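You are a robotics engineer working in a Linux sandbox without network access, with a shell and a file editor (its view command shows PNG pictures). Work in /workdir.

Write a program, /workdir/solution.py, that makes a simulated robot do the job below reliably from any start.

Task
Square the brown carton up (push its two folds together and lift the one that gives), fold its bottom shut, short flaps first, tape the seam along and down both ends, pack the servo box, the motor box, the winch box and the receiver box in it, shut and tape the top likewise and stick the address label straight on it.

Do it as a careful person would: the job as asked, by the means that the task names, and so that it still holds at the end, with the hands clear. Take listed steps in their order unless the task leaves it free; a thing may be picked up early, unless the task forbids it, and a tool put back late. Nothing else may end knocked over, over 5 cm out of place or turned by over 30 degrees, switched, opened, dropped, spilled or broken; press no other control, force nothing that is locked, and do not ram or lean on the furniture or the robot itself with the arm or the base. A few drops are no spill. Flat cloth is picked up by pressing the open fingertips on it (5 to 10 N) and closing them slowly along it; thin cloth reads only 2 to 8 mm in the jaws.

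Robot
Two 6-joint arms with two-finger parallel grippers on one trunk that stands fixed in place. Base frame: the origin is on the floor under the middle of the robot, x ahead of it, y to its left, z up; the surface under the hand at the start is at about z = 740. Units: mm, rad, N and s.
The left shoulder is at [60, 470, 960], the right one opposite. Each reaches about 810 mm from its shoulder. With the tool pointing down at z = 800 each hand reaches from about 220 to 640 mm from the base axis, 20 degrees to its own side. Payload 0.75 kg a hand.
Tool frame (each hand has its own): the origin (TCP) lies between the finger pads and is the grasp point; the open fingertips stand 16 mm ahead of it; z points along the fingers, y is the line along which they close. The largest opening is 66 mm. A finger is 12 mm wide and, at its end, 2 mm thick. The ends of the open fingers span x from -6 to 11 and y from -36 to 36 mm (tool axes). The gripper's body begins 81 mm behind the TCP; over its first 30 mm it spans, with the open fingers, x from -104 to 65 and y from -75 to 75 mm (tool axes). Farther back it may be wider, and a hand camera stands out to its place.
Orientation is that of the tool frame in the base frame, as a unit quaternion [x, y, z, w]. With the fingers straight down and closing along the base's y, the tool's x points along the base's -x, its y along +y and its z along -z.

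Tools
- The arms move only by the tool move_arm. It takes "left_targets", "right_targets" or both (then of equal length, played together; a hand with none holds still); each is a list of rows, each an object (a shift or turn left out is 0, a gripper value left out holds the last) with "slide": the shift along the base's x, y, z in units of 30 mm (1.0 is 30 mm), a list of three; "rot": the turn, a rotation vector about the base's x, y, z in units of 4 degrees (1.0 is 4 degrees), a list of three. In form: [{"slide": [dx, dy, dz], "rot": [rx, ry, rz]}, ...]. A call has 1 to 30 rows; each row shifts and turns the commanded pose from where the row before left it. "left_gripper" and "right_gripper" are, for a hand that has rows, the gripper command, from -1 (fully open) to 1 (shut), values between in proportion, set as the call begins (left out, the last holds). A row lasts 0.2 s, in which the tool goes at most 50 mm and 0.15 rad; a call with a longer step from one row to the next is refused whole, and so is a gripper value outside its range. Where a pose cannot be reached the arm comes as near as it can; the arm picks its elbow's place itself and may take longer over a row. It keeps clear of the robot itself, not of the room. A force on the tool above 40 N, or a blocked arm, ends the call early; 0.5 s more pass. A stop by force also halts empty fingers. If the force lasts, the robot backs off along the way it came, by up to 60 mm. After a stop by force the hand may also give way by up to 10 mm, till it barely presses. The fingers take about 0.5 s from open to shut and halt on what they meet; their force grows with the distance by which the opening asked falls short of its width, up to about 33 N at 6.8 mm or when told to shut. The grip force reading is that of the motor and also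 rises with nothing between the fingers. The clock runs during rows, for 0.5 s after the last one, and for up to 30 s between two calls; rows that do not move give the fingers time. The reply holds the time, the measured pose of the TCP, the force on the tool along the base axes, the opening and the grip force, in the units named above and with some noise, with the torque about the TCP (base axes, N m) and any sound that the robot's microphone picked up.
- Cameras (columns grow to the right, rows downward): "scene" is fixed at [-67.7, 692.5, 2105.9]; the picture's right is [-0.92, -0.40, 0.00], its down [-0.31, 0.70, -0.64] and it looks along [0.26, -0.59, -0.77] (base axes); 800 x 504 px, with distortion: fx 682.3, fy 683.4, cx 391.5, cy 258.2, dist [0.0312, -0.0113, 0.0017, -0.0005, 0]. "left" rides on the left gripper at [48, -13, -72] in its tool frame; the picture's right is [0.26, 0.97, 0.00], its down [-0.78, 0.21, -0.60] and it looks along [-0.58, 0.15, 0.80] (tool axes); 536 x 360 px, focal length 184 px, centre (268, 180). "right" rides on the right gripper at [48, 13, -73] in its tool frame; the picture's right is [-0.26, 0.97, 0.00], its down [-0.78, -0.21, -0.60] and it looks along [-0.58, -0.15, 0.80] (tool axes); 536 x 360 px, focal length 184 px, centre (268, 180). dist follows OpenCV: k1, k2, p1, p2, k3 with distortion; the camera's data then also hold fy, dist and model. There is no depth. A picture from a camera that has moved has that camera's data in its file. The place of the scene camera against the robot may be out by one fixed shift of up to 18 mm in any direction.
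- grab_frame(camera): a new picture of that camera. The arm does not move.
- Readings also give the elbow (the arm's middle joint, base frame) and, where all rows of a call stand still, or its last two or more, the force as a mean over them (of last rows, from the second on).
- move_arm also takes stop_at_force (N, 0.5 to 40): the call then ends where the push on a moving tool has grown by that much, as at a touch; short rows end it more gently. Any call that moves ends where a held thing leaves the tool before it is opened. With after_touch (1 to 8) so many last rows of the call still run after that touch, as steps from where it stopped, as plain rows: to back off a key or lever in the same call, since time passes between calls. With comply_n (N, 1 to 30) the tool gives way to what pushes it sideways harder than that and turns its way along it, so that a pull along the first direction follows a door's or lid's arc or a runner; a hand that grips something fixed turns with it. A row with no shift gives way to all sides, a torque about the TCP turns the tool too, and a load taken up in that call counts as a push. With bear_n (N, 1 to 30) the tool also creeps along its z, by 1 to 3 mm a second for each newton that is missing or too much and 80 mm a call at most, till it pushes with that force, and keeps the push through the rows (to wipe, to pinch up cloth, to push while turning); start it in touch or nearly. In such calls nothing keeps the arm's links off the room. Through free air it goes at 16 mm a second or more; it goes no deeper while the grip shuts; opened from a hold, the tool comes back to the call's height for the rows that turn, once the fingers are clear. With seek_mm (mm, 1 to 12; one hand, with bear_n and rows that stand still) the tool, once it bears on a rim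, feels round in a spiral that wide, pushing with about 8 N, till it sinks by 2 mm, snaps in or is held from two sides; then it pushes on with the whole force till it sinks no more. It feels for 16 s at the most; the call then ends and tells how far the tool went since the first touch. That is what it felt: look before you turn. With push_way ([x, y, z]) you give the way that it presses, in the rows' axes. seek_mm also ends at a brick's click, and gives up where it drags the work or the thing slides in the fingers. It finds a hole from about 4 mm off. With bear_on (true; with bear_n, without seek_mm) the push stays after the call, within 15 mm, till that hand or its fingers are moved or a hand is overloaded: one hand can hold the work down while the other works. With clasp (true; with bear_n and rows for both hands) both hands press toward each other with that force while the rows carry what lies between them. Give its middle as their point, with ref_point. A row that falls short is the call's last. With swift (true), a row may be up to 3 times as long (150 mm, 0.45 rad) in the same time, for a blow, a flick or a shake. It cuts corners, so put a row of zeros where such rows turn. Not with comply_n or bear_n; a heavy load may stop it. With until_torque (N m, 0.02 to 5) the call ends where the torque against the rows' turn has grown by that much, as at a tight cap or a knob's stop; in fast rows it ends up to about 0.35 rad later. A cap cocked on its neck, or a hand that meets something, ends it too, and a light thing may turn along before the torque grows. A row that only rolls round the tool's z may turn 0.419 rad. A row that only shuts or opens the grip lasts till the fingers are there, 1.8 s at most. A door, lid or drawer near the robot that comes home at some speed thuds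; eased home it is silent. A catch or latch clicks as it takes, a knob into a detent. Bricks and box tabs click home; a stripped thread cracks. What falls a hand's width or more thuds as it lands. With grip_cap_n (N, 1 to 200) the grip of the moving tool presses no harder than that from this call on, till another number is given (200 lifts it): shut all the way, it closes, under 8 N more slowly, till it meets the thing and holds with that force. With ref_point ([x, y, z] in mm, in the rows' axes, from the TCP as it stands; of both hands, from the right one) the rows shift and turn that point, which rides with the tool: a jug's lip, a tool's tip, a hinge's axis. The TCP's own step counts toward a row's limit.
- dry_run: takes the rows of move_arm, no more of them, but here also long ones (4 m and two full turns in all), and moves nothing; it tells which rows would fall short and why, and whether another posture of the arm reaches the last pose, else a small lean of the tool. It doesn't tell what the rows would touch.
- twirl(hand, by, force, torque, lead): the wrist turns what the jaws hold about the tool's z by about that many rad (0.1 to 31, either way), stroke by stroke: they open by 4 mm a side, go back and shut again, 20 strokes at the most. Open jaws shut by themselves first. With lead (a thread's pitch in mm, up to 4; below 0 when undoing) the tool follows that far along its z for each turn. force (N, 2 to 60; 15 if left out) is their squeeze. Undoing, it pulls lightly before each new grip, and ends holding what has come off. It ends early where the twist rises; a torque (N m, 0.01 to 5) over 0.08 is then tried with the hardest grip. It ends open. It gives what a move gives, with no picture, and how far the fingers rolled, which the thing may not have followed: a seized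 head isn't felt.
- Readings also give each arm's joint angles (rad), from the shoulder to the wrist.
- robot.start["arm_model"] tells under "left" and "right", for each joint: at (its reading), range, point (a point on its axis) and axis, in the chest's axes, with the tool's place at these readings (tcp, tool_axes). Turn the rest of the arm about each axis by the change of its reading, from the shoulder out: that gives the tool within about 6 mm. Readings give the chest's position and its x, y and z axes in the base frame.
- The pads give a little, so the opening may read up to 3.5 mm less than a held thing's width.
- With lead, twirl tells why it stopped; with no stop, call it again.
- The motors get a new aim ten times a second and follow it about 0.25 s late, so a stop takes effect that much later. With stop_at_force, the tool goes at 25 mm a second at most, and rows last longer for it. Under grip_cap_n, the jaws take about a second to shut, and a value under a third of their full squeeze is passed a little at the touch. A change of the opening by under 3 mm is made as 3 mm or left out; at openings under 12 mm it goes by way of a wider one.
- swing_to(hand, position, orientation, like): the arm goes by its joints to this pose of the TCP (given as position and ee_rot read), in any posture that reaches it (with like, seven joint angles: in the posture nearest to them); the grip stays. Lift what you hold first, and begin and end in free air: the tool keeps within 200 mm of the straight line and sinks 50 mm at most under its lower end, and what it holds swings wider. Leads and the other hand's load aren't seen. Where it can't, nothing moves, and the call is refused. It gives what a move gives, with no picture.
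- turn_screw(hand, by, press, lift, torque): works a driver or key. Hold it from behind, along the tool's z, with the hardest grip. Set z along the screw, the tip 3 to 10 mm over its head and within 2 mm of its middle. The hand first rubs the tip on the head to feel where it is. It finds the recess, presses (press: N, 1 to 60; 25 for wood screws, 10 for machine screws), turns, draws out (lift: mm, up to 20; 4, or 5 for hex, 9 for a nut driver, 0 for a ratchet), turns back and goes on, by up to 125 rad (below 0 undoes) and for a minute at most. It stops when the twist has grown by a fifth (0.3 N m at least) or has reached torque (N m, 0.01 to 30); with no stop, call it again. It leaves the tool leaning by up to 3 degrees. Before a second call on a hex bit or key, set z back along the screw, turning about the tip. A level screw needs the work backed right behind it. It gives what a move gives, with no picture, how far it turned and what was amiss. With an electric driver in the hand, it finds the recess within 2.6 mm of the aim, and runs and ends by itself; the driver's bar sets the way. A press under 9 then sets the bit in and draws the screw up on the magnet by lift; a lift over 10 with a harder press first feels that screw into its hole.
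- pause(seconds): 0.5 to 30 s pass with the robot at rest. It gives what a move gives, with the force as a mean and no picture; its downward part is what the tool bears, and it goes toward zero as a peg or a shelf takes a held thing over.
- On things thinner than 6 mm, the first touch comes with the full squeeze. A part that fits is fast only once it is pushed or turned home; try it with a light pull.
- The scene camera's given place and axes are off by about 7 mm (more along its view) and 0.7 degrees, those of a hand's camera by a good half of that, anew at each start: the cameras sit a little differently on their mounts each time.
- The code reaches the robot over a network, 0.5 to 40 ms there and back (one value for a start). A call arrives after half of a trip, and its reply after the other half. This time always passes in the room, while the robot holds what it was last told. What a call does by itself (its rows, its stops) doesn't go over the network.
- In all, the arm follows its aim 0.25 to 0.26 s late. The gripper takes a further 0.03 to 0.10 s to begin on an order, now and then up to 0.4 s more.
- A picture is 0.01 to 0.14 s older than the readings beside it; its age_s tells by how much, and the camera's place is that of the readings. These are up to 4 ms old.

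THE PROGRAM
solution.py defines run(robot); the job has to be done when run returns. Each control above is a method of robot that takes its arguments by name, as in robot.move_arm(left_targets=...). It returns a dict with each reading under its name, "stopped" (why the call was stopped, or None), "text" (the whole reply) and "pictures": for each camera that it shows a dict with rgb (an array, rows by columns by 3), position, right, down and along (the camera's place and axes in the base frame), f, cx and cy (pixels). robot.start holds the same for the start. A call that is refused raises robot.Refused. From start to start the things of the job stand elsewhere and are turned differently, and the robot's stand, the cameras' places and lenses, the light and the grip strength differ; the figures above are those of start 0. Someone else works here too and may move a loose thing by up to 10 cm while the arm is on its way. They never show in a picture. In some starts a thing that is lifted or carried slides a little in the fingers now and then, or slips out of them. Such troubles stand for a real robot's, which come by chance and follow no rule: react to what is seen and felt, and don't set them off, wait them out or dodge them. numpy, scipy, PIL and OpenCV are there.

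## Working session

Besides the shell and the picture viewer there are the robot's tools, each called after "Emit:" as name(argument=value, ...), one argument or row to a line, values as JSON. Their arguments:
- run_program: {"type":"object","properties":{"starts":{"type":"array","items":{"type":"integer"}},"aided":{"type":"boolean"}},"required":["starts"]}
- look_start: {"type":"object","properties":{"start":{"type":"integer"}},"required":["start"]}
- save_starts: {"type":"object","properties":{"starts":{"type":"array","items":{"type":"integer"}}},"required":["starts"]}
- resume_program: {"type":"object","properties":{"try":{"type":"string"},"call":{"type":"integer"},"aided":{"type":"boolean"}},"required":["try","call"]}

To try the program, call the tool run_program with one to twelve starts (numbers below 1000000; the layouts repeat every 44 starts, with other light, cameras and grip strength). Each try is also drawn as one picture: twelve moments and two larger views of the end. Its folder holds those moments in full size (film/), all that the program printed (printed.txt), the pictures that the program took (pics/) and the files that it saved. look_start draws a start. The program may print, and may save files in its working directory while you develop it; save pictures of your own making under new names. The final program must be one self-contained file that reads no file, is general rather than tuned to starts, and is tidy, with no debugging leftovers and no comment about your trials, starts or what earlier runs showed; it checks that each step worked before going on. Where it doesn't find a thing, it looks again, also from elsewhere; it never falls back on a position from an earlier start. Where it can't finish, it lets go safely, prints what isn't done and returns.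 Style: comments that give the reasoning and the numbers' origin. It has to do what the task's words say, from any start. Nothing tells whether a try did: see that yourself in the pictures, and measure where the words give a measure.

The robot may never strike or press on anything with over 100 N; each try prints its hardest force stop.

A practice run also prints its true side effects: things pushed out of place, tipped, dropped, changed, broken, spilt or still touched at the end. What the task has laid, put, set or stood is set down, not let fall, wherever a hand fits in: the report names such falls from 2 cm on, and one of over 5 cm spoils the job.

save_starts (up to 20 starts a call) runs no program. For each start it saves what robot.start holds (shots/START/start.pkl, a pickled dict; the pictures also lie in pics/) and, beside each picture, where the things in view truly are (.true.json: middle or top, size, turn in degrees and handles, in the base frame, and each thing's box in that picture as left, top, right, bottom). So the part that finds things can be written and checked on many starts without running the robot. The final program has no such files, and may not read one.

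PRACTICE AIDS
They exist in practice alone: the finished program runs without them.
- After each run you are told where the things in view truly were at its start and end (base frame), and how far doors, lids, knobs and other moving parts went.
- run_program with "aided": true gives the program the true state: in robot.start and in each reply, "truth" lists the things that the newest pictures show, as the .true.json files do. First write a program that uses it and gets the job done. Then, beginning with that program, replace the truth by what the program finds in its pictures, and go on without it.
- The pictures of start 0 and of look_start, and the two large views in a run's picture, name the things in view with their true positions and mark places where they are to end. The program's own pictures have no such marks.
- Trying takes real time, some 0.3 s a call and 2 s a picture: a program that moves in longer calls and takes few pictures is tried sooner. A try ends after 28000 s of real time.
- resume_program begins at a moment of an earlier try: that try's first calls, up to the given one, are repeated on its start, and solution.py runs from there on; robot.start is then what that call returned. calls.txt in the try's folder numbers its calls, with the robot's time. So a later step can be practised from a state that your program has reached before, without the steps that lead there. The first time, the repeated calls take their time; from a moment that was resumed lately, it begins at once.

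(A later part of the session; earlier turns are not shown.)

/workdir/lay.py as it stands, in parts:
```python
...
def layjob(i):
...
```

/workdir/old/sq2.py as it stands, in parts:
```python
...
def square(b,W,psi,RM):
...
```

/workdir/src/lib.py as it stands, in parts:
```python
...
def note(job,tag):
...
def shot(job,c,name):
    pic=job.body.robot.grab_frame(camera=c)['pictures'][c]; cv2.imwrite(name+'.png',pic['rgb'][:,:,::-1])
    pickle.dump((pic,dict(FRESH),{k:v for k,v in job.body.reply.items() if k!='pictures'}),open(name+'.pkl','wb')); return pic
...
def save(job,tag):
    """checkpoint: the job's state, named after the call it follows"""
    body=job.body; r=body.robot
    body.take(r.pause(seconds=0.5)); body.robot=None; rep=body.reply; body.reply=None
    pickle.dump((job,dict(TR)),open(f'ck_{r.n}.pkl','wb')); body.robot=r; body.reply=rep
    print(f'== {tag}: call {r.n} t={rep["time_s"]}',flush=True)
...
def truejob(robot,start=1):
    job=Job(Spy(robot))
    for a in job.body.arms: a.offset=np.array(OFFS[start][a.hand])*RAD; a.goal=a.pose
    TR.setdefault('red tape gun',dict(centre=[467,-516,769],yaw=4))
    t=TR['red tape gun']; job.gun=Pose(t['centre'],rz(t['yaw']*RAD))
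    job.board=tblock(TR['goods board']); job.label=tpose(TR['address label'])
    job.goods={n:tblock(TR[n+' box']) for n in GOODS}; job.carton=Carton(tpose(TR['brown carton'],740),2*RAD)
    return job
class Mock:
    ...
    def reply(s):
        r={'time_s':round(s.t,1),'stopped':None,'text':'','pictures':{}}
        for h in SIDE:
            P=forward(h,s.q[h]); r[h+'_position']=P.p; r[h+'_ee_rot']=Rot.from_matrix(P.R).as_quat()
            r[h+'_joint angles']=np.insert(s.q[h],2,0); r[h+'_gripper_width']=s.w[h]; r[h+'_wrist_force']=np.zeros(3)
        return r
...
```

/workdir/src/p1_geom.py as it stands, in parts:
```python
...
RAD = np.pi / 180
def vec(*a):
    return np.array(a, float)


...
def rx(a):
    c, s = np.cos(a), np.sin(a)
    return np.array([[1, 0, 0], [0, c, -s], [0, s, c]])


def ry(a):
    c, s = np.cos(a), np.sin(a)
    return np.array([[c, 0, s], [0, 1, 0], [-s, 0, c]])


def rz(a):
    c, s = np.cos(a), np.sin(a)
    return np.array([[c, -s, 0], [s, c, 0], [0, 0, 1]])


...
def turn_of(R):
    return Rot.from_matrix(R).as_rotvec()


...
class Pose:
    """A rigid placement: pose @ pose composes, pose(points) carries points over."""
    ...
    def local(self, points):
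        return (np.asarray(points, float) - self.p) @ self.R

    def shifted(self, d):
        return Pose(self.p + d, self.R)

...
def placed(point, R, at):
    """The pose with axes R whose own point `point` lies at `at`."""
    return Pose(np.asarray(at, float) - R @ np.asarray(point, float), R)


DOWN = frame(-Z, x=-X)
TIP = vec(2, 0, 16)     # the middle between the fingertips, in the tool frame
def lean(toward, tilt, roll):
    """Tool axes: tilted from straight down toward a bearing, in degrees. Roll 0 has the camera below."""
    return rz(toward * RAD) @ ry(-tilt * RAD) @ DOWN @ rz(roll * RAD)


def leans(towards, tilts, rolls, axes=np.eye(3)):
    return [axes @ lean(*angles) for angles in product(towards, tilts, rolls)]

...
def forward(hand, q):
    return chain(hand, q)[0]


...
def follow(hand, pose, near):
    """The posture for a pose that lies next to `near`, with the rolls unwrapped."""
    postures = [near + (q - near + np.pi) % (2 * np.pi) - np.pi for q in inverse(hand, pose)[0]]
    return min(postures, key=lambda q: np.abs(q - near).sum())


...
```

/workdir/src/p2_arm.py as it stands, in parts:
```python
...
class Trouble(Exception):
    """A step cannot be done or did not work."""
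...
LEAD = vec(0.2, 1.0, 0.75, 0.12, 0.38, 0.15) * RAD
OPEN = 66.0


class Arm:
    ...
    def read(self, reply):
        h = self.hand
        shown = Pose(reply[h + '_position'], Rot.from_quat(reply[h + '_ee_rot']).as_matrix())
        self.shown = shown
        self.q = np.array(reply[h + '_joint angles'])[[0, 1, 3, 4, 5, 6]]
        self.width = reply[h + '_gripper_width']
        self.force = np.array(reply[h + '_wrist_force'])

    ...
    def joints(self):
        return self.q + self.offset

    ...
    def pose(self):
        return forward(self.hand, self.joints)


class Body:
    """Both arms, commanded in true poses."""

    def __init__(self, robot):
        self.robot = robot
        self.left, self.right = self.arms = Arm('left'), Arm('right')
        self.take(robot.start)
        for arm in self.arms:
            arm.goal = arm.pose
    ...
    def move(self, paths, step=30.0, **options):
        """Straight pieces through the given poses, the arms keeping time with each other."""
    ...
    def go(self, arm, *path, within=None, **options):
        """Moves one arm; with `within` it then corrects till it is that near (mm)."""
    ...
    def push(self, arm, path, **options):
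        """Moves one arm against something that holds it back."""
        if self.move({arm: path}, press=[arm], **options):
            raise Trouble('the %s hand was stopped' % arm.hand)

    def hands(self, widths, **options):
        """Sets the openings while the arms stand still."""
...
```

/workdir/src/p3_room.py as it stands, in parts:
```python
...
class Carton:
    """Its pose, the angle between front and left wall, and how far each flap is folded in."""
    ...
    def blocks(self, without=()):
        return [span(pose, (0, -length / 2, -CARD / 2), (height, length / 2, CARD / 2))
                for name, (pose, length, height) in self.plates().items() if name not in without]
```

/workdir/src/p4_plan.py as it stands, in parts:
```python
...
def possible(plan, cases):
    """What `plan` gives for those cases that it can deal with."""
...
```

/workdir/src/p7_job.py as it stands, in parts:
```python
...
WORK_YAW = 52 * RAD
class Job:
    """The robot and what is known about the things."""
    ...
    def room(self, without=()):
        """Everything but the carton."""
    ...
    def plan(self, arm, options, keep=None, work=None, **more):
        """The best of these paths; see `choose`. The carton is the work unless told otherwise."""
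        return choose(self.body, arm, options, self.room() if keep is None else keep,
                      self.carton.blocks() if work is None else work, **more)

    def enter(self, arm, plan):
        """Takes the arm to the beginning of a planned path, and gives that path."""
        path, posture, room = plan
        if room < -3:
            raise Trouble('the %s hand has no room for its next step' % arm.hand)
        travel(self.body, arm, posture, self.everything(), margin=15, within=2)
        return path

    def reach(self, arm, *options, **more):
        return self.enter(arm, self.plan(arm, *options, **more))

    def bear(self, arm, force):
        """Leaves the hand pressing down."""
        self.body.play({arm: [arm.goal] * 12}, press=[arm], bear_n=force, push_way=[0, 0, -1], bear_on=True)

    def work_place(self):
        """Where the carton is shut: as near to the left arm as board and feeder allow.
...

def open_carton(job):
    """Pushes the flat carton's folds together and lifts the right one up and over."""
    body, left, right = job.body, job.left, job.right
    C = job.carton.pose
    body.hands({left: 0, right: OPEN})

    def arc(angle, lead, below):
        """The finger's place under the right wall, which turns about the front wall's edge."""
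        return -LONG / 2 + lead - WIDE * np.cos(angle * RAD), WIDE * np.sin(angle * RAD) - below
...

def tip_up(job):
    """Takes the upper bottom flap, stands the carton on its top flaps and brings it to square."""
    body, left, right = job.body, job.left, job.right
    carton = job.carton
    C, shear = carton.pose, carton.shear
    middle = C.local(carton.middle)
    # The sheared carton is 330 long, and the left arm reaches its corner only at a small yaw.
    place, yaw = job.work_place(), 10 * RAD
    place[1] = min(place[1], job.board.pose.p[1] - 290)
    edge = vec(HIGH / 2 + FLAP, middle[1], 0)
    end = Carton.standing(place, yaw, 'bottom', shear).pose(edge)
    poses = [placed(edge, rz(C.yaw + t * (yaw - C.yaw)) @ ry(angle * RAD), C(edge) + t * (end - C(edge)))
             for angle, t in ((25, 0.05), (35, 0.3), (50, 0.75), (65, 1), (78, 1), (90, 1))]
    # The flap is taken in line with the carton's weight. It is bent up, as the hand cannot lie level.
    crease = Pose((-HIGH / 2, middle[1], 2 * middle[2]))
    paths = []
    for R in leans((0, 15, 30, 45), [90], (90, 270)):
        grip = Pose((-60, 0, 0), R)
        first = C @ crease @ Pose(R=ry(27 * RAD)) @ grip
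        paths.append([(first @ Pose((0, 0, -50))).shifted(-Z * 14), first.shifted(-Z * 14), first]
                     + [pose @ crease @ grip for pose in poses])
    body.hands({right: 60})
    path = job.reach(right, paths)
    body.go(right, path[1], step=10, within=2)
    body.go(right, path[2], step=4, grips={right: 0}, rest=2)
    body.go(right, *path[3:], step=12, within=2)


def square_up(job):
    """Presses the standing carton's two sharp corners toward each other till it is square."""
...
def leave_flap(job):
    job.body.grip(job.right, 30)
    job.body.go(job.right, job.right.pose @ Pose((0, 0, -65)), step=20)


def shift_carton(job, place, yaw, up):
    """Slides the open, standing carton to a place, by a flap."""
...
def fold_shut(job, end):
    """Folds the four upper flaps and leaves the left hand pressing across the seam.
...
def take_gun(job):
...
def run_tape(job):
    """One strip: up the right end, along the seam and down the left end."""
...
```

Emit:
run_program(
  starts=[1],
  aided=true,
)

```text
start 1: the program ran to its end; ended at 45 s after 33 calls; force stops 0; side effects: post carton is still touched; post carton right is still touched; post carton left top is still touched; post carton front top is still touched; post label is still touched; picture: runs/058_start1/film.png
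truly, at the start (base frame, mm): brown carton middle [395.0, -148.0, 742.0], turned -90.0 degrees; servo box middle [289.0, 159.0, 765.0], turned -96.0 degrees; brown carton inside top [350.0, -148.0, 828.0], turned -90.0 degrees; motor box middle [279.0, 59.0, 769.0], turned -96.0 degrees; winch box middle [382.0, 149.0, 767.0], turned -96.0 degrees; receiver box middle [372.0, 50.0, 761.0], turned -96.0 degrees; address label middle [519.0, 82.0, 815.0], turned -90.0 degrees; goods board middle [331.0, 104.0, 744.0], turned -96.0 degrees; brown carton back wall middle [395.0, -318.0, 752.0], turned to 178.0 degrees (shut 90.0, open 0.0); brown carton back bottom flap middle [301.0, -318.0, 752.0], turned to 0.0 degrees (shut 90.0, open 0.0); brown carton left wall middle [395.0, -113.0, 749.0], turned to 2.0 degrees (shut 90.0, open 0.0); brown carton front bottom flap middle [301.0, -148.0, 742.0], turned to 0.0 degrees (shut 90.0, open 0.0); brown carton left bottom flap middle [305.0, -113.0, 749.0], turned to 0.0 degrees (shut 90.0, open 0.0); brown carton right wall middle [395.0, -353.0, 745.0], turned to 2.0 degrees (shut 90.0, open 0.0); brown carton right bottom flap middle [305.0, -353.0, 745.0], turned to -0.0 degrees (shut 90.0, open 0.0); brown carton back top flap middle [489.0, -318.0, 752.0], turned to 0.0 degrees (shut 90.0, open 0.0)
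truly, at the end (base frame, mm): brown carton middle [398.0, -124.0, 743.0], turned -91.0 degrees; servo box middle [289.0, 159.0, 765.0], turned -96.0 degrees; brown carton inside top [353.0, -123.0, 830.0], turned -91.0 degrees; motor box middle [279.0, 60.0, 769.0], turned -96.0 degrees; winch box middle [382.0, 150.0, 767.0], turned -96.0 degrees; receiver box middle [372.0, 51.0, 761.0], turned -96.0 degrees; address label middle [520.0, 82.0, 822.0], turned -90.0 degrees; brown carton right wall middle [393.0, -327.0, 758.0], turned to 11.8 degrees (shut 90.0, open 0.0); brown carton right top flap middle [483.0, -330.0, 758.0], turned to -0.0 degrees (shut 90.0, open 0.0); brown carton left top flap middle [489.0, -89.0, 766.0], turned to -0.9 degrees (shut 90.0, open 0.0); brown carton back wall middle [394.0, -290.0, 780.0], turned to 168.2 degrees (shut 90.0, open 0.0); brown carton left wall middle [399.0, -87.0, 765.0], turned to 11.8 degrees (shut 90.0, open 0.0); brown carton back top flap middle [487.0, -293.0, 780.0], turned to 0.0 degrees (shut 90.0, open 0.0); label feeder middle [545.0, 82.0, 777.0], turned -90.0 degrees; brown carton front top flap middle [492.0, -126.0, 743.0], turned to 0.0 degrees (shut 90.0, open 0.0); red tape gun middle [467.0, -516.0, 769.0], turned 4.0 degrees
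truly, parts that move: brown carton back wall turns from 90 (shut) to 0 (open) degrees: 178 at the start, 168.2 to 178 on the way, 168.2 at the end; brown carton back bottom flap turns from 90 (shut) to 0 (open) degrees: 0 at the start, 0 to 0 on the way, 0 at the end; brown carton left wall turns from 90 (shut) to 0 (open) degrees: 2 at the start, 2 to 11.8 on the way, 11.8 at the end; brown carton front bottom flap turns from 90 (shut) to 0 (open) degrees: 0 at the start, 0 to 0 on the way, 0 at the end; brown carton left bottom flap turns from 90 (shut) to 0 (open) degrees: 0 at the start, 0 to 0 on the way, 0 at the end; brown carton right wall turns from 90 (shut) to 0 (open) degrees: 2 at the start, 2 to 11.8 on the way, 11.8 at the end; brown carton right bottom flap turns from 90 (shut) to 0 (open) degrees: -0 at the start, -0 to -0 on the way, -0 at the end; brown carton back top flap turns from 90 (shut) to 0 (open) degrees: 0 at the start, 0 to 0 on the way, 0 at the end
   left room 3 (-75, 35, 30) slack 100 q5 0.5
   right room 15 (33, 18, 34) slack 288 q5 0.4
left table [ 39.2 128.    5.7]
right table [  40.4 -302.1   -1.3]
36 3 -258 at [  39.1 -274.     2.5] [ -9. -16.   8.] [-1. 11. 10.] (2.0, [396.0, -132.0, 742.0]) then [  38.7 -272.4   31.2] [  3. -15.  -7.] L [ 53.9 136.1   6.4] (2.0, [396.0, -131.0, 750.0])
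36 3 -246 at [  40.  -269.8    1.9] [ -6. -23.   6.] [ 2. 14. 13.] (2.0, [396.0, -127.0, 743.0]) then [  39.1 -263.7   31.1] [  0. -21.  -6.] L [ 61.5 141.7   6.5] (11.8, [398.0, -124.0, 743.0])
```

```bash
cd /workdir; cat >> src/p1_geom.py <<'E'


def jacobian(hand, q, point=TIP):
    """How a point of the tool moves (mm) and the tool turns, for a radian of each joint."""
    here = forward(hand, q)
    moved = [forward(hand, q + 1e-4 * e) for e in np.eye(6)]
    return np.array([np.r_[m(point) - here(point), turn_of(m.R @ here.R.T)] for m in moved]) / 1e-4
E
python3 - <<'E'
s=open('/workdir/src/p2_arm.py').read()
s=s.replace("OPEN = 66.0\n","STIFF = vec(215, 215, 215, 80, 165, 80)      # N m a radian\nOPEN = 66.0\n")
s=s.replace("""        return forward(self.hand, self.joints)

""","""        return forward(self.hand, self.joints)

    def braced(self, pose, force):
        \"\"\"What to ask of the soft arm so that it is at `pose` while its tips push with `force`.\"\"\"
        q = follow(self.hand, pose, self.joints)
        return forward(self.hand, q + jacobian(self.hand, q)[:, :3] @ force / 1000 / STIFF)

""",1)
open('/workdir/src/p2_arm.py','w').write(s)
E
cat > solution.py <<'E'
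import sys; sys.path.insert(0,'/workdir/src'); from lib import *
import traceback
def run(robot):
    job=truejob(robot); body,left,right=job.body,job.left,job.right
    C=job.carton.pose
    body.hands({left:0,right:OPEN})
    def th():
        body.robot.grab_frame(camera='scene'); return [t['now'] for n,t in FRESH.items() if n.endswith('wall')][0],TR['brown carton']['centre']
    x=-68
    L=job.reach(left,[[placed(TIP,R,C([x,y,z])) for y,z in ((136,35),(126,3))] for R in leans((-60,-75,-90,-105),(15,20,25),(0,30,150,180,210,330),C.R)])
    RR=job.reach(right,[[placed(TIP-Y*33*np.sign(R[1,1]),R,C([x,y,z])) for y,z in ((-303,30),(-301,2))] for R in (C.R@rx(a*RAD)@ry(b*RAD)@DOWN@rz(r) for a in (10,) for b in (0,-15,15) for r in (0,np.pi))])[0].R
    F=TIP-Y*33*np.sign(RR[1,1]); rp=lambda y,z: placed(F,RR,C([x,y,z]))
    body.go(left,L[1],step=10,within=2); h=3; way=C.R[:,1]
    for f in (8,12,17,23):
        body.go(right,rp(-303,25)); body.go(right,rp(-297,h),step=8,within=1.5)
        body.move({left:[left.braced(L[1].shifted(-way*5),-way*f)],right:[right.braced(rp(-287,h),way*f)]},press=[left,right],step=4)
        a=C.local(right.pose(F)); ff=right.force.round(),left.force.round(); t0=th()
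        for arm in body.arms:
            J=jacobian(arm.hand,arm.q,np.zeros(3)); tau=J[:,:3]@arm.force/1000+J[:,3:]@np.array(body.reply[arm.hand+'_ft_torque']); print('   K',tau,(-tau/arm.lag).round())
        body.push(right,[right.braced(rp(-285,h+28),way*f)],step=2)
        t=th(); print(f,'at',a,*ff,t0,'then',C.local(right.pose(F)),right.force.round(),'L',C.local(left.pose(TIP)),t,flush=True)
        if 4<t[0]<176: return
        body.push(right,[right.braced(rp(-287,h+3),way*f)],step=5); body.move({right:[rp(-305,h+3)],left:[L[1]]},step=8)
E
```

```text
(no output)
```

Emit:
run_program(
  starts=[1],
  aided=true,
)

```text
start 1: the program ran to its end; ended at 37 s after 35 calls; force stops 0; side effects: post carton left bottom is still touched; post carton back is still touched; picture: runs/059_start1/film.png
truly, at the start (base frame, mm): brown carton middle [395.0, -148.0, 742.0], turned -90.0 degrees; servo box middle [289.0, 159.0, 765.0], turned -96.0 degrees; brown carton inside top [350.0, -148.0, 828.0], turned -90.0 degrees; motor box middle [279.0, 59.0, 769.0], turned -96.0 degrees; winch box middle [382.0, 149.0, 767.0], turned -96.0 degrees; receiver box middle [372.0, 50.0, 761.0], turned -96.0 degrees; address label middle [519.0, 82.0, 815.0], turned -90.0 degrees; goods board middle [331.0, 104.0, 744.0], turned -96.0 degrees; brown carton back wall middle [395.0, -318.0, 752.0], turned to 178.0 degrees (shut 90.0, open 0.0); brown carton back bottom flap middle [301.0, -318.0, 752.0], turned to 0.0 degrees (shut 90.0, open 0.0); brown carton left wall middle [395.0, -113.0, 749.0], turned to 2.0 degrees (shut 90.0, open 0.0); brown carton front bottom flap middle [301.0, -148.0, 742.0], turned to 0.0 degrees (shut 90.0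, open 0.0); brown carton left bottom flap middle [305.0, -113.0, 749.0], turned to 0.0 degrees (shut 90.0, open 0.0); brown carton right wall middle [395.0, -353.0, 745.0], turned to 2.0 degrees (shut 90.0, open 0.0); brown carton right bottom flap middle [305.0, -353.0, 745.0], turned to -0.0 degrees (shut 90.0, open 0.0); brown carton back top flap middle [489.0, -318.0, 752.0], turned to 0.0 degrees (shut 90.0, open 0.0)
truly, at the end (base frame, mm): brown carton middle [395.0, -150.0, 742.0], turned -91.0 degrees; servo box middle [289.0, 159.0, 765.0], turned -96.0 degrees; brown carton inside top [350.0, -149.0, 828.0], turned -91.0 degrees; motor box middle [279.0, 59.0, 769.0], turned -96.0 degrees; winch box middle [382.0, 149.0, 767.0], turned -96.0 degrees; receiver box middle [372.0, 50.0, 761.0], turned -96.0 degrees; address label middle [519.0, 82.0, 815.0], turned -90.0 degrees; brown carton right bottom flap middle [300.0, -351.0, 760.0], turned to -0.0 degrees (shut 90.0, open 0.0); brown carton left bottom flap middle [306.0, -111.0, 763.0], turned to 0.7 degrees (shut 90.0, open 0.0); brown carton back bottom flap middle [297.0, -314.0, 782.0], turned to 0.0 degrees (shut 90.0, open 0.0); brown carton back wall middle [391.0, -316.0, 782.0], turned to 167.6 degrees (shut 90.0, open 0.0); brown carton left wall middle [396.0, -113.0, 764.0], turned to 12.4 degrees (shut 90.0, open 0.0); goods board middle [331.0, 104.0, 744.0], turned -96.0 degrees; brown carton front bottom flap middle [301.0, -148.0, 742.0], turned to 0.0 degrees (shut 90.0, open 0.0); brown carton right top flap middle [480.0, -355.0, 760.0], turned to -0.0 degrees (shut 90.0, open 0.0); brown carton back top flap middle [485.0, -318.0, 782.0], turned to 0.0 degrees (shut 90.0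, open 0.0)
truly, parts that move: brown carton back wall turns from 90 (shut) to 0 (open) degrees: 178 at the start, 167.6 to 178 on the way, 167.6 at the end; brown carton back bottom flap turns from 90 (shut) to 0 (open) degrees: 0 at the start, 0 to 0 on the way, 0 at the end; brown carton left wall turns from 90 (shut) to 0 (open) degrees: 2 at the start, 2 to 12.4 on the way, 12.4 at the end; brown carton front bottom flap turns from 90 (shut) to 0 (open) degrees: 0 at the start, -0.1 to 0 on the way, 0 at the end; brown carton left bottom flap turns from 90 (shut) to 0 (open) degrees: 0 at the start, 0 to 0.7 on the way, 0.7 at the end; brown carton right wall turns from 90 (shut) to 0 (open) degrees: 2 at the start, 2 to 2 on the way, 2 at the end; brown carton right bottom flap turns from 90 (shut) to 0 (open) degrees: -0 at the start, -0 to -0 on the way, -0 at the end; brown carton back top flap turns from 90 (shut) to 0 (open) degrees: 0 at the start, 0 to 0 on the way, 0 at the end
   left room 15 (-105, 15, -150) slack 86 q5 0.9
   right room 15 (147, 18, 146) slack 280 q5 0.9
   K [-0.1  2.2  6.8 -0.5  4.2  0. ] [  16. -155.  313.   26.  348.    3.]
   K [-1.8  0.6  1.4 -1.2  0.5  0. ] [152. 182. 346.  63. 121.   5.]
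8 at [ -63.8 -286.4    4.1] [-2. -7.  1.] [-11.  21.   4.] (178.0, [396.0, -147.0, 742.0]) then [ -65.  -286.    31.7] [-0. -9. -8.] L [-70.2 120.1   4.8] (2.0, [396.0, -148.0, 750.0])
   K [-2.3  1.8  5.9 -1.1  3.9 -0.1] [ 115. -113.  170.  101.  367.    8.]
   K [-3.7 -0.1  2.7 -2.   1.3  0.1] [159.   5. 197.  69. 349.   9.]
12 at [ -67.5 -288.8    2.8] [ -6. -14.   6.] [-6. 19.  5.] (178.0, [394.0, -149.0, 742.0]) then [ -66.5 -285.6   33.6] [  3. -11.  -7.] L [-67.2 119.5   6.5] (167.6, [395.0, -150.0, 742.0])
```

```bash
cd /workdir; python3 - <<'E'
s=open('src/p7_job.py').read()
a=s.index("def open_carton(job):"); b=s.index("def tip_up(job):")
new='''def open_carton(job, force=21):
    """Pushes the flat carton's folds together and lifts the right one up and over."""
    body, left, right = job.body, job.left, job.right
    C = job.carton.pose
    way = C.R[:, 1]
    body.hands({left: 0, right: OPEN})

    def arc(angle, lead, below):
        """The finger's place under the right wall, which turns about the front wall's edge."""
        return -LONG / 2 + lead - WIDE * np.cos(angle * RAD), WIDE * np.sin(angle * RAD) - below

    rise = [arc(1.5, 3, 2), arc(10, 3, 2), arc(20, 6, 6), arc(30, 11, 12)] + [arc(a, 14, 14) for a in (42, 56, 70)]
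    # Creases spring back to about half of their largest fold, so the walls go well past square.
    over = [arc(83, 10, 14)] + [arc(a, 10 - 0.35 * (a - 83), 16) for a in (95, 110, 127, 110, 92)]
    risen = Carton(C, 82 * RAD).blocks()

    def plans(x):
        """The left fingertips stand behind the left fold; the right ones push nearly in line, on the wall."""
        stops = [[placed(TIP, R, C([x, y, z])) for y, z in ((134, 35), (127, 3))]
                 for R in leans((-75, -90, -105), (30, 35, 42), (30, 120, 150, 180, 210), C.R)]
        pushes = [[placed(TIP - Y * OPEN / 2 * np.sign(R[1, 1]), R, C([np.clip(x, -34, 34), y, z]))
                   for y, z in [(-303, 30), (-301, 2)] + rise + over]
                  for R in (C.R @ rx(20 * RAD) @ ry(along * RAD) @ DOWN @ rz(roll)
                            for along in (0, -15, 15) for roll in (0, np.pi))]
        return job.plan(left, stops, job.room() + risen), job.plan(right, pushes)

    stop, path = max(possible(plans, (-64, -74, 64, -34, 0, 34)), key=lambda both: min(8, both[0][2], both[1][2]))
    stop, path = job.enter(left, stop), job.enter(right, path)
    body.go(left, stop[1], step=10, within=2)
    body.go(right, path[1], step=10, within=2)
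    # The folds give only under a good push; once they have, the push is let off.
    pushes = (force, force, 0.6 * force, 6, 3)
    stopped = body.move({left: [left.braced(stop[1].shifted(-way * 5), -way * f) for f in pushes],
                         right: [right.braced(pose, way * f) for pose, f in zip(path[2:], pushes)]},
                        press=body.arms, step=4)
    job.note('given')
    finger = TIP - Y * OPEN / 2 * np.sign(path[0].R[1, 1])
    apart = np.linalg.norm(C.local(left.pose(TIP))[1:] - C.local(right.pose(finger))[1:])
    print('apart', apart)
    if stopped or apart > LONG + WIDE - 16:
        body.move({left: [stop[1]], right: [path[3].shifted(-way * 8), path[1], path[0]]}, step=8)
        raise Trouble('the folds did not give')
    body.push(right, path[7:10], step=6)
    job.note('risen')
    # The other finger now presses on top, so that the table's friction can take the left hand's place.
    job.bear(right, 14)
    job.note('borne')
    body.go(left, stop[1] @ Pose((0, 0, -30)), (stop[1] @ Pose((0, 0, -130))).shifted(way * 60 + Z * 60), step=20)
    job.note('left away')
    body.push(right, path[10:13], step=7, bear_n=12, push_way=[0, 0, -1])
    job.note('over')
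    body.push(right, path[13:], step=9, bear_n=12, push_way=[0, 0, -1])
    job.note('back')
    body.go(right, *[right.pose.shifted(C.R @ vec(0, y, z)) for y, z in ((-45, 5), (-110, 10), (-120, 70))])


'''
open('src/p7_job.py','w').write(s[:a]+new+s[b:])
E
cat > solution.py <<'E'
import sys; sys.path.insert(0,'/workdir/src'); from lib import *
import traceback
Job.see_carton=true_carton
def run(robot):
    job=truejob(robot)
    try:
        open_carton(job); job.see_carton(); save(job,'opened')
        tip_up(job); leave_flap(job); job.see_carton(); save(job,'tipped')
        square_up(job); job.see_carton(); save(job,'squared')
        shift_carton(job,job.work_place(),WORK_YAW,'bottom'); job.see_carton(); save(job,'shifted')
        fold_shut(job,'bottom'); job.see_carton(); save(job,'folded')
        take_gun(job); save(job,'gun')
        run_tape(job); save(job,'taped'); shot(job,'scene','end')
    except Trouble as e: print('TROUBLE',e,[f.line for f in traceback.extract_tb(e.__traceback__)[:3]])
E
cat > k4.py <<'E'
from lay import *
import traceback
Job.note=lambda *a:None
for i in range(20):
    job,T=layjob(i); print(i,end='')
    try: open_carton(job)
    except Trouble as e: print('TROUBLE',e)
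E
python3 k4.py | tr '\n' ' ' | sed 's/apart/\napart/g' | sed 's/q5 [-0-9.]*//g; s/  */ /g; s/\(apart [0-9]*\)\.[0-9]*/\1/'
```

```text
0 left room 6 (-80, 35, 120) slack 40 right room 15 (123, 25, 125) slack 224 
apart 360 1 left room 8 (-90, 30, -150) slack 136 right room 15 (90, 20, 90) slack 193 
apart 361 2 left room 8 (-88, 30, 180) slack 97 right room 15 (92, 20, 90) slack 175 
apart 360 3 left room 8 (-82, 30, 180) slack 120 right room 15 (83, 20, 90) slack 129 
apart 360 4 left room 8 (-104, 30, 180) slack 155 right room 15 (129, 25, 125) slack 162 
apart 361 5 left room 8 (-75, 30, -150) slack 91 right room 15 (90, 20, 90) slack 222 
apart 360 6 left room 10 (-101, 35, -150) slack 149 right room 15 (132, 25, 125) slack 79 
apart 360 7 left room 9 (-108, 35, 120) slack 57 right room 15 (125, 25, 125) slack 123 
apart 360 8 left room 8 (-80, 30, 180) slack 88 right room 15 (123, 25, 125) slack 116 
apart 360 9 left room 8 (-75, 30, -150) slack 102 right room 15 (90, 20, 90) slack 156 
apart 360 10 left room 8 (-111, 35, 120) slack 80 right room 15 (122, 25, 125) slack 205 
apart 361 11 left room 9 (-85, 30, -150) slack 127 right room 15 (95, 20, 90) slack 120 
apart 360 12 left room 9 (-104, 35, 120) slack 84 right room 15 (129, 25, 125) slack 141 
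apart 360 13 left room 9 (-86, 30, -180) slack 85 right room 15 (56, 25, 55) slack 159 
apart 360 14 left room 8 (-96, 30, 180) slack 167 right room 4 (61, 25, 55) slack 174 
apart 361 15 left room 12 (-113, 35, 150) slack 71 right room 15 (120, 25, 125) slack 168 
apart 360 16 left room 5 (-90, 30, -150) slack 213 right room 15 (90, 20, 90) slack 125 
apart 361 17 left room 9 (-79, 30, -150) slack 53 right room 5 (63, 25, 55) slack 209 
apart 360 18 left room 8 (-75, 30, -150) slack 69 right room 15 (90, 20, 90) slack 115 
apart 359 19 left room 10 (-89, 35, 150) slack 49 right room 15 (129, 25, 125) slack 146 
apart 360 
```

Emit:
run_program(
  starts=[1],
  aided=true,
)

```text
start 1: the program ran to its end; ended at 31 s after 18 calls; force stops 0; side effects: none; picture: runs/060_start1/film.png
truly, at the start (base frame, mm): brown carton middle [395.0, -148.0, 742.0], turned -90.0 degrees; servo box middle [289.0, 159.0, 765.0], turned -96.0 degrees; brown carton inside top [350.0, -148.0, 828.0], turned -90.0 degrees; motor box middle [279.0, 59.0, 769.0], turned -96.0 degrees; winch box middle [382.0, 149.0, 767.0], turned -96.0 degrees; receiver box middle [372.0, 50.0, 761.0], turned -96.0 degrees; address label middle [519.0, 82.0, 815.0], turned -90.0 degrees; goods board middle [331.0, 104.0, 744.0], turned -96.0 degrees; brown carton back wall middle [395.0, -318.0, 752.0], turned to 178.0 degrees (shut 90.0, open 0.0); brown carton back bottom flap middle [301.0, -318.0, 752.0], turned to 0.0 degrees (shut 90.0, open 0.0); brown carton left wall middle [395.0, -113.0, 749.0], turned to 2.0 degrees (shut 90.0, open 0.0); brown carton front bottom flap middle [301.0, -148.0, 742.0], turned to 0.0 degrees (shut 90.0, open 0.0); brown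 carton left bottom flap middle [305.0, -113.0, 749.0], turned to 0.0 degrees (shut 90.0, open 0.0); brown carton right wall middle [395.0, -353.0, 745.0], turned to 2.0 degrees (shut 90.0, open 0.0); brown carton right bottom flap middle [305.0, -353.0, 745.0], turned to -0.0 degrees (shut 90.0, open 0.0); brown carton back top flap middle [489.0, -318.0, 752.0], turned to 0.0 degrees (shut 90.0, open 0.0)
truly, at the end (base frame, mm): brown carton middle [383.0, -141.0, 742.0], turned -85.0 degrees; servo box middle [289.0, 159.0, 765.0], turned -96.0 degrees; brown carton inside top [338.0, -145.0, 828.0], turned -85.0 degrees; motor box middle [279.0, 59.0, 769.0], turned -96.0 degrees; winch box middle [382.0, 149.0, 767.0], turned -96.0 degrees; receiver box middle [372.0, 50.0, 761.0], turned -96.0 degrees; address label middle [519.0, 82.0, 815.0], turned -90.0 degrees; brown carton right bottom flap middle [311.0, -353.0, 745.0], turned to -0.0 degrees (shut 90.0, open 0.0); brown carton left wall middle [379.0, -106.0, 749.0], turned to 2.0 degrees (shut 90.0, open 0.0); brown carton left bottom flap middle [290.0, -114.0, 748.0], turned to 0.2 degrees (shut 90.0, open 0.0); goods board middle [331.0, 104.0, 744.0], turned -96.0 degrees; brown carton back wall middle [398.0, -310.0, 752.0], turned to 178.0 degrees (shut 90.0, open 0.0); brown carton back bottom flap middle [304.0, -319.0, 751.0], turned to 0.4 degrees (shut 90.0, open 0.0); brown carton front bottom flap middle [289.0, -149.0, 742.0], turned to 0.1 degrees (shut 90.0, open 0.0); red tape gun middle [467.0, -516.0, 769.0], turned 4.0 degrees; brown carton left top flap middle [469.0, -98.0, 749.0], turned to 0.1 degrees (shut 90.0, open 0.0)
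truly, parts that move: brown carton back wall turns from 90 (shut) to 0 (open) degrees: 178 at the start, 177.9 to 178 on the way, 178 at the end; brown carton back bottom flap turns from 90 (shut) to 0 (open) degrees: 0 at the start, 0 to 0.4 on the way, 0.4 at the end; brown carton left wall turns from 90 (shut) to 0 (open) degrees: 2 at the start, 2 to 2.1 on the way, 2 at the end; brown carton front bottom flap turns from 90 (shut) to 0 (open) degrees: 0 at the start, 0 to 0.1 on the way, 0.1 at the end; brown carton left bottom flap turns from 90 (shut) to 0 (open) degrees: 0 at the start, 0 to 0.2 on the way, 0.2 at the end; brown carton right wall turns from 90 (shut) to 0 (open) degrees: 2 at the start, 2 to 2.1 on the way, 2 at the end; brown carton right bottom flap turns from 90 (shut) to 0 (open) degrees: -0 at the start, -0 to -0 on the way, -0 at the end; brown carton back top flap turns from 90 (shut) to 0 (open) degrees: 0 at the start, 0 to 0 on the way, 0 at the end
   left room 8 (-90, 30, -150) slack 136 q5 0.5
   right room 15 (128, 25, 125) slack 151 q5 1.0
  16 given R[376, -387, 854] F[3, -34, 0] C[392, -220, 745] yaw 6 x[0.99, 0.1, 0.0] W2 
apart 406.1739941920612
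TROUBLE the folds did not give ["open_carton(job); job.see_carton(); save(job,'opened')", "raise Trouble('the folds did not give')"]
```

```bash
cd /workdir; cat > solution.py <<'E'
import sys; sys.path.insert(0,'/workdir/src'); from lib import *
import traceback
def run(robot):
    job=truejob(robot); body,left,right=job.body,job.left,job.right
    C=job.carton.pose; way=C.R[:,1]
    body.hands({left:0,right:0})
    def th():
        body.robot.grab_frame(camera='scene'); t=[t['now'] for n,t in FRESH.items() if n.endswith('wall')][0]; return round(min(t,180-t),1),TR['brown carton']['centre']
    L=job.reach(left,[[placed(TIP,C.R@lean(-90,30,210),C([-34,y,z])) for y,z in ((134,35),(127,3))]])
    body.go(left,L[1],step=10,within=2); h=2
    for x,a in ((-34,28),(-34,18),(-34,8),(-34,-2),(-62,18),(-62,8)):
        RR=job.reach(right,[[placed(TIP,R,C([x,y,z])) for y,z in ((-305,30),(-305,2))] for R in (C.R@rx(a*RAD)@ry(b*RAD)@DOWN@rz(r) for b in (0,) for r in (0,np.pi))])[0].R
        rp=lambda y,z: placed(TIP,RR,C([x,y,z])); out=[]
        for f in (9,15,22):
            body.go(right,rp(-303,h),step=8,within=1.5)
            body.move({left:[left.braced(L[1].shifted(-way*5),-way*f)],right:[right.braced(rp(-289,h),way*f)]},press=[left,right],step=4)
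            z=C.local(right.pose(TIP))[2]
            body.push(right,[right.braced(rp(-288,h+16),way*f)],step=2)
            t=th(); out.append((f,round(z),round(right.force[1]),t[0]))
            body.push(right,[right.braced(rp(-289,h+2),way*f)],step=5); body.move({right:[rp(-305,h+3)],left:[L[1]]},step=8)
            if t[0]>4: break
        print(x,a,out,th(),flush=True); body.go(right,rp(-305,30))
E
```

```text
(no output)
```

Emit:
run_program(
  starts=[1],
  aided=true,
)

```text
start 1: the program ran to its end; ended at 209 s after 200 calls; force stops 3, the hardest at 40 N; side effects: post carton left bottom is still touched; picture: runs/061_start1/film.png
truly, at the start (base frame, mm): brown carton middle [395.0, -148.0, 742.0], turned -90.0 degrees; servo box middle [289.0, 159.0, 765.0], turned -96.0 degrees; brown carton inside top [350.0, -148.0, 828.0], turned -90.0 degrees; motor box middle [279.0, 59.0, 769.0], turned -96.0 degrees; winch box middle [382.0, 149.0, 767.0], turned -96.0 degrees; receiver box middle [372.0, 50.0, 761.0], turned -96.0 degrees; address label middle [519.0, 82.0, 815.0], turned -90.0 degrees; goods board middle [331.0, 104.0, 744.0], turned -96.0 degrees; brown carton back wall middle [395.0, -318.0, 752.0], turned to 178.0 degrees (shut 90.0, open 0.0); brown carton back bottom flap middle [301.0, -318.0, 752.0], turned to 0.0 degrees (shut 90.0, open 0.0); brown carton left wall middle [395.0, -113.0, 749.0], turned to 2.0 degrees (shut 90.0, open 0.0); brown carton front bottom flap middle [301.0, -148.0, 742.0], turned to 0.0 degrees (shut 90.0, open 0.0); brown carton left bottom flap middle [305.0, -113.0, 749.0], turned to 0.0 degrees (shut 90.0, open 0.0); brown carton right wall middle [395.0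, -353.0, 745.0], turned to 2.0 degrees (shut 90.0, open 0.0); brown carton right bottom flap middle [305.0, -353.0, 745.0], turned to -0.0 degrees (shut 90.0, open 0.0); brown carton back top flap middle [489.0, -318.0, 752.0], turned to 0.0 degrees (shut 90.0, open 0.0)
truly, at the end (base frame, mm): brown carton middle [411.0, -115.0, 742.0], turned -93.0 degrees; servo box middle [285.0, 170.0, 765.0], turned -93.0 degrees; brown carton inside top [366.0, -112.0, 828.0], turned -93.0 degrees; motor box middle [280.0, 70.0, 769.0], turned -93.0 degrees; winch box middle [379.0, 165.0, 767.0], turned -93.0 degrees; receiver box middle [372.0, 73.0, 761.0], turned -98.0 degrees; address label middle [519.0, 82.0, 815.0], turned -90.0 degrees; brown carton left bottom flap middle [323.0, -75.0, 748.0], turned to 0.3 degrees (shut 90.0, open 0.0); brown carton left wall middle [413.0, -80.0, 749.0], turned to 2.0 degrees (shut 90.0, open 0.0); brown carton front bottom flap middle [317.0, -110.0, 742.0], turned to 0.0 degrees (shut 90.0, open 0.0); goods board middle [329.0, 119.0, 744.0], turned -93.0 degrees; brown carton right bottom flap middle [309.0, -314.0, 745.0], turned to 0.0 degrees (shut 90.0, open 0.0); brown carton right wall middle [399.0, -320.0, 745.0], turned to 2.0 degrees (shut 90.0, open 0.0); brown carton left top flap middle [503.0, -85.0, 749.0], turned to 0.0 degrees (shut 90.0, open 0.0); red tape gun middle [469.0, -517.0, 769.0], turned -2.0 degrees; brown carton back bottom flap middle [307.0, -279.0, 752.0], turned to 0.0 degrees (shut 90.0, open 0.0)
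truly, parts that move: brown carton back wall turns from 90 (shut) to 0 (open) degrees: 178 at the start, 178 to 178 on the way, 178 at the end; brown carton back bottom flap turns from 90 (shut) to 0 (open) degrees: 0 at the start, 0 to 0 on the way, 0 at the end; brown carton left wall turns from 90 (shut) to 0 (open) degrees: 2 at the start, 2 to 2 on the way, 2 at the end; brown carton front bottom flap turns from 90 (shut) to 0 (open) degrees: 0 at the start, 0 to 0.2 on the way, 0 at the end; brown carton left bottom flap turns from 90 (shut) to 0 (open) degrees: 0 at the start, 0 to 0.3 on the way, 0.3 at the end; brown carton right wall turns from 90 (shut) to 0 (open) degrees: 2 at the start, 2 to 2 on the way, 2 at the end; brown carton right bottom flap turns from 90 (shut) to 0 (open) degrees: -0 at the start, -0 to -0 on the way, 0 at the end; brown carton back top flap turns from 90 (shut) to 0 (open) degrees: 0 at the start, 0 to 0 on the way, 0 at the end
   left room -1 (-90, 30, -150) slack 118 q5 0.6
   right room 7 (90, 28, 90) slack 290 q5 0.8
   >>17 stopped in row 6 (left hand): the force on the tool passed its limit at 40 N (the readings are from after the stop); the commanded pose is now the measured one
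-34 28 [(9, 0, -12, 2.0), (15, 0, -1, 2.0), (22, 3, -2, 2.0)] (2.0, [406.0, -122.0, 742.0])
   right room 15 (90, 18, 90) slack 298 q5 0.7
-34 18 [(9, 1, -1, 2.0), (15, 1, -1, 2.0), (22, 0, 2, 2.0)] (2.0, [403.0, -119.0, 742.0])
   right room 15 (90, 8, 90) slack 302 q5 0.6
-34 8 [(9, 4, 1, 2.0), (15, 1, -1, 2.0), (22, 1, -1, 2.0)] (2.0, [409.0, -114.0, 742.0])
   right room 15 (-90, 2, -90) slack 301 q5 0.6
   >>128 stopped in row 4 (left hand): the force on the tool passed its limit at 40 N (the readings are from after the stop); the commanded pose is now the measured one
-34 -2 [(9, 4, -1, 2.0), (15, 4, -1, 2.0), (22, 4, 0, 2.0)] (2.0, [411.0, -112.0, 742.0])
   right room 15 (90, 18, 90) slack 326 q5 0.6
-62 18 [(9, 3, -1, 2.0), (15, 2, 0, 2.0), (22, 2, -1, 2.0)] (2.0, [421.0, -110.0, 742.0])
   right room 15 (90, 8, 90) slack 330 q5 0.6
   >>198 stopped in row 4 (left hand): the force on the tool passed its limit at 40 N (the readings are from after the stop); the commanded pose is now the measured one
-62 8 [(9, 3, -1, 2.0), (15, 3, 0, 2.0), (22, 1, -1, 2.0)] (2.0, [411.0, -115.0, 742.0])
```

```bash
cd /workdir; cat > solution.py <<'E'
import sys; sys.path.insert(0,'/workdir/src'); from lib import *
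import traceback
def run(robot):
    job=truejob(robot); body,left,right=job.body,job.left,job.right
    C=job.carton.pose; way=C.R[:,1]
    body.hands({left:0,right:0})
    def th():
        body.robot.grab_frame(camera='scene'); t=[t['now'] for n,t in FRESH.items() if n.endswith('wall')][0]; return round(min(t,180-t),1),TR['brown carton']['centre']
    L=job.reach(left,[[placed(TIP,C.R@lean(-90,15,r),C([-80,y,z])) for y,z in ((134,35),(127,2))] for r in (0,180)])
    body.go(left,L[1],step=10,within=2); h=2
    for x,a in ((-80,28),(-80,18),(-80,8),(-80,-2),(-36,18),(-36,8),(-36,28)):
        RR=job.reach(right,[[placed(TIP,R,C([x,y,z])) for y,z in ((-305,30),(-305,2))] for R in (C.R@rx(a*RAD)@ry(b*RAD)@DOWN@rz(r) for b in (0,) for r in (0,np.pi))])[0].R
        rp=lambda y,z: placed(TIP,RR,C([x,y,z])); out=[]
        for f in (7,12,20):
            body.go(right,rp(-303,h),step=8,within=1.5)
            if body.move({left:[left.braced(L[1].shifted(-way*5),-way*f)],right:[right.braced(rp(-289,h),way*f)]},press=[left,right],step=4): return
            z=C.local(right.pose(TIP))[2]
            body.push(right,[right.braced(rp(-288,h+16),way*f)],step=2)
            t=th(); out.append((f,round(z),round(right.force[1]),t[0]))
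            body.push(right,[right.braced(rp(-289,h+2),way*f)],step=5); body.move({right:[rp(-305,h+3)],left:[L[1]]},step=8)
            if t[0]>4: break
        t=th(); print(x,a,out,t,flush=True); body.go(right,rp(-305,30))
        if abs(t[1][1]+148)>8: return
E
```

```text
(no output)
```

Emit:
run_program(
  starts=[1],
  aided=true,
)

```text
start 1: the program ran to its end; ended at 20 s after 17 calls; force stops 1, the hardest at 40 N; side effects: none; picture: runs/062_start1/film.png
truly, at the start (base frame, mm): brown carton middle [395.0, -148.0, 742.0], turned -90.0 degrees; servo box middle [289.0, 159.0, 765.0], turned -96.0 degrees; brown carton inside top [350.0, -148.0, 828.0], turned -90.0 degrees; motor box middle [279.0, 59.0, 769.0], turned -96.0 degrees; winch box middle [382.0, 149.0, 767.0], turned -96.0 degrees; receiver box middle [372.0, 50.0, 761.0], turned -96.0 degrees; address label middle [519.0, 82.0, 815.0], turned -90.0 degrees; goods board middle [331.0, 104.0, 744.0], turned -96.0 degrees; brown carton back wall middle [395.0, -318.0, 752.0], turned to 178.0 degrees (shut 90.0, open 0.0); brown carton back bottom flap middle [301.0, -318.0, 752.0], turned to 0.0 degrees (shut 90.0, open 0.0); brown carton left wall middle [395.0, -113.0, 749.0], turned to 2.0 degrees (shut 90.0, open 0.0); brown carton front bottom flap middle [301.0, -148.0, 742.0], turned to 0.0 degrees (shut 90.0, open 0.0); brown carton left bottom flap middle [305.0, -113.0, 749.0], turned to 0.0 degrees (shut 90.0, open 0.0); brown carton right wall middle [395.0, -353.0, 745.0], turned to 2.0 degrees (shut 90.0, open 0.0); brown carton right bottom flap middle [305.0, -353.0, 745.0], turned to -0.0 degrees (shut 90.0, open 0.0); brown carton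 back top flap middle [489.0, -318.0, 752.0], turned to 0.0 degrees (shut 90.0, open 0.0)
truly, at the end (base frame, mm): brown carton middle [396.0, -145.0, 742.0], turned -90.0 degrees; servo box middle [289.0, 159.0, 765.0], turned -96.0 degrees; brown carton inside top [352.0, -145.0, 828.0], turned -90.0 degrees; motor box middle [279.0, 59.0, 769.0], turned -96.0 degrees; winch box middle [382.0, 149.0, 767.0], turned -96.0 degrees; receiver box middle [372.0, 50.0, 761.0], turned -96.0 degrees; address label middle [519.0, 82.0, 815.0], turned -90.0 degrees; brown carton left bottom flap middle [307.0, -109.0, 749.0], turned to 0.0 degrees (shut 90.0, open 0.0); brown carton right bottom flap middle [305.0, -350.0, 745.0], turned to -0.0 degrees (shut 90.0, open 0.0); brown carton left wall middle [396.0, -110.0, 749.0], turned to 2.0 degrees (shut 90.0, open 0.0); brown carton right wall middle [395.0, -350.0, 745.0], turned to 2.0 degrees (shut 90.0, open 0.0); brown carton front bottom flap middle [302.0, -145.0, 742.0], turned to 0.0 degrees (shut 90.0, open 0.0); goods board middle [331.0, 104.0, 744.0], turned -96.0 degrees; brown carton back bottom flap middle [301.0, -314.0, 752.0], turned to 0.0 degrees (shut 90.0, open 0.0); brown carton back wall middle [395.0, -315.0, 752.0], turned to 178.0 degrees (shut 90.0, open 0.0); red tape gun middle [467.0, -516.0, 769.0], turned 4.0 degrees
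truly, parts that move: brown carton back wall turns from 90 (shut) to 0 (open) degrees: 178 at the start, 178 to 178 on the way, 178 at the end; brown carton back bottom flap turns from 90 (shut) to 0 (open) degrees: 0 at the start, 0 to 0 on the way, 0 at the end; brown carton left wall turns from 90 (shut) to 0 (open) degrees: 2 at the start, 2 to 2 on the way, 2 at the end; brown carton front bottom flap turns from 90 (shut) to 0 (open) degrees: 0 at the start, 0 to 0 on the way, 0 at the end; brown carton left bottom flap turns from 90 (shut) to 0 (open) degrees: 0 at the start, 0 to 0 on the way, 0 at the end; brown carton right wall turns from 90 (shut) to 0 (open) degrees: 2 at the start, 2 to 2 on the way, 2 at the end; brown carton right bottom flap turns from 90 (shut) to 0 (open) degrees: -0 at the start, -0 to -0 on the way, -0 at the end; brown carton back top flap turns from 90 (shut) to 0 (open) degrees: 0 at the start, 0 to 0 on the way, 0 at the end
   left room 5 (-90, 15, 0) slack 100 q5 0.8
   right room 7 (90, 28, 90) slack 334 q5 0.7
   >>17 stopped in row 5 (left hand): the force on the tool passed its limit at 40 N (the readings are from after the stop); the commanded pose is now the measured one
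```

```bash
cd /workdir; python3 - <<'E'
s=open('/workdir/src/p2_arm.py').read()
a=s.index("    def braced("); b=s.index("class Body:")
s=s[:a]+'''    def braced(self, pose, force, standing=False):
        """What to ask of the soft arm so that it is at `pose` while its tips push with `force`.

        While the arm stands, friction carries the load on its three pitch joints.
        """
        q = follow(self.hand, pose, self.joints)
        give = jacobian(self.hand, q)[:, :3] @ force / 1000 / STIFF
        return forward(self.hand, q + give * (vec(1, 0, 0, 1, 0, 1) if standing else 1))


'''+s[b:]
open('/workdir/src/p2_arm.py','w').write(s)
s=open('/workdir/solution.py').read()
s=s.replace("left.braced(L[1].shifted(-way*5),-way*f)","left.braced(L1,-way*f,True)").replace("left:[L[1]]","left:[L1]").replace("h=2\n","h=2; L1=left.pose; print(C.local(L1(TIP)),left.force)\n").replace("(127,2)","(126,3)").replace("rp(-289,h)","rp(-286,h)").replace("rp(-288,h+16)","rp(-285,h+16)").replace("rp(-289,h+2)","rp(-286,h+2)").replace("round(right.force[1]),","round(right.force[1]),round(np.linalg.norm(left.force)),")
open('/workdir/solution.py','w').write(s)
E
```

```text
(no output)
```

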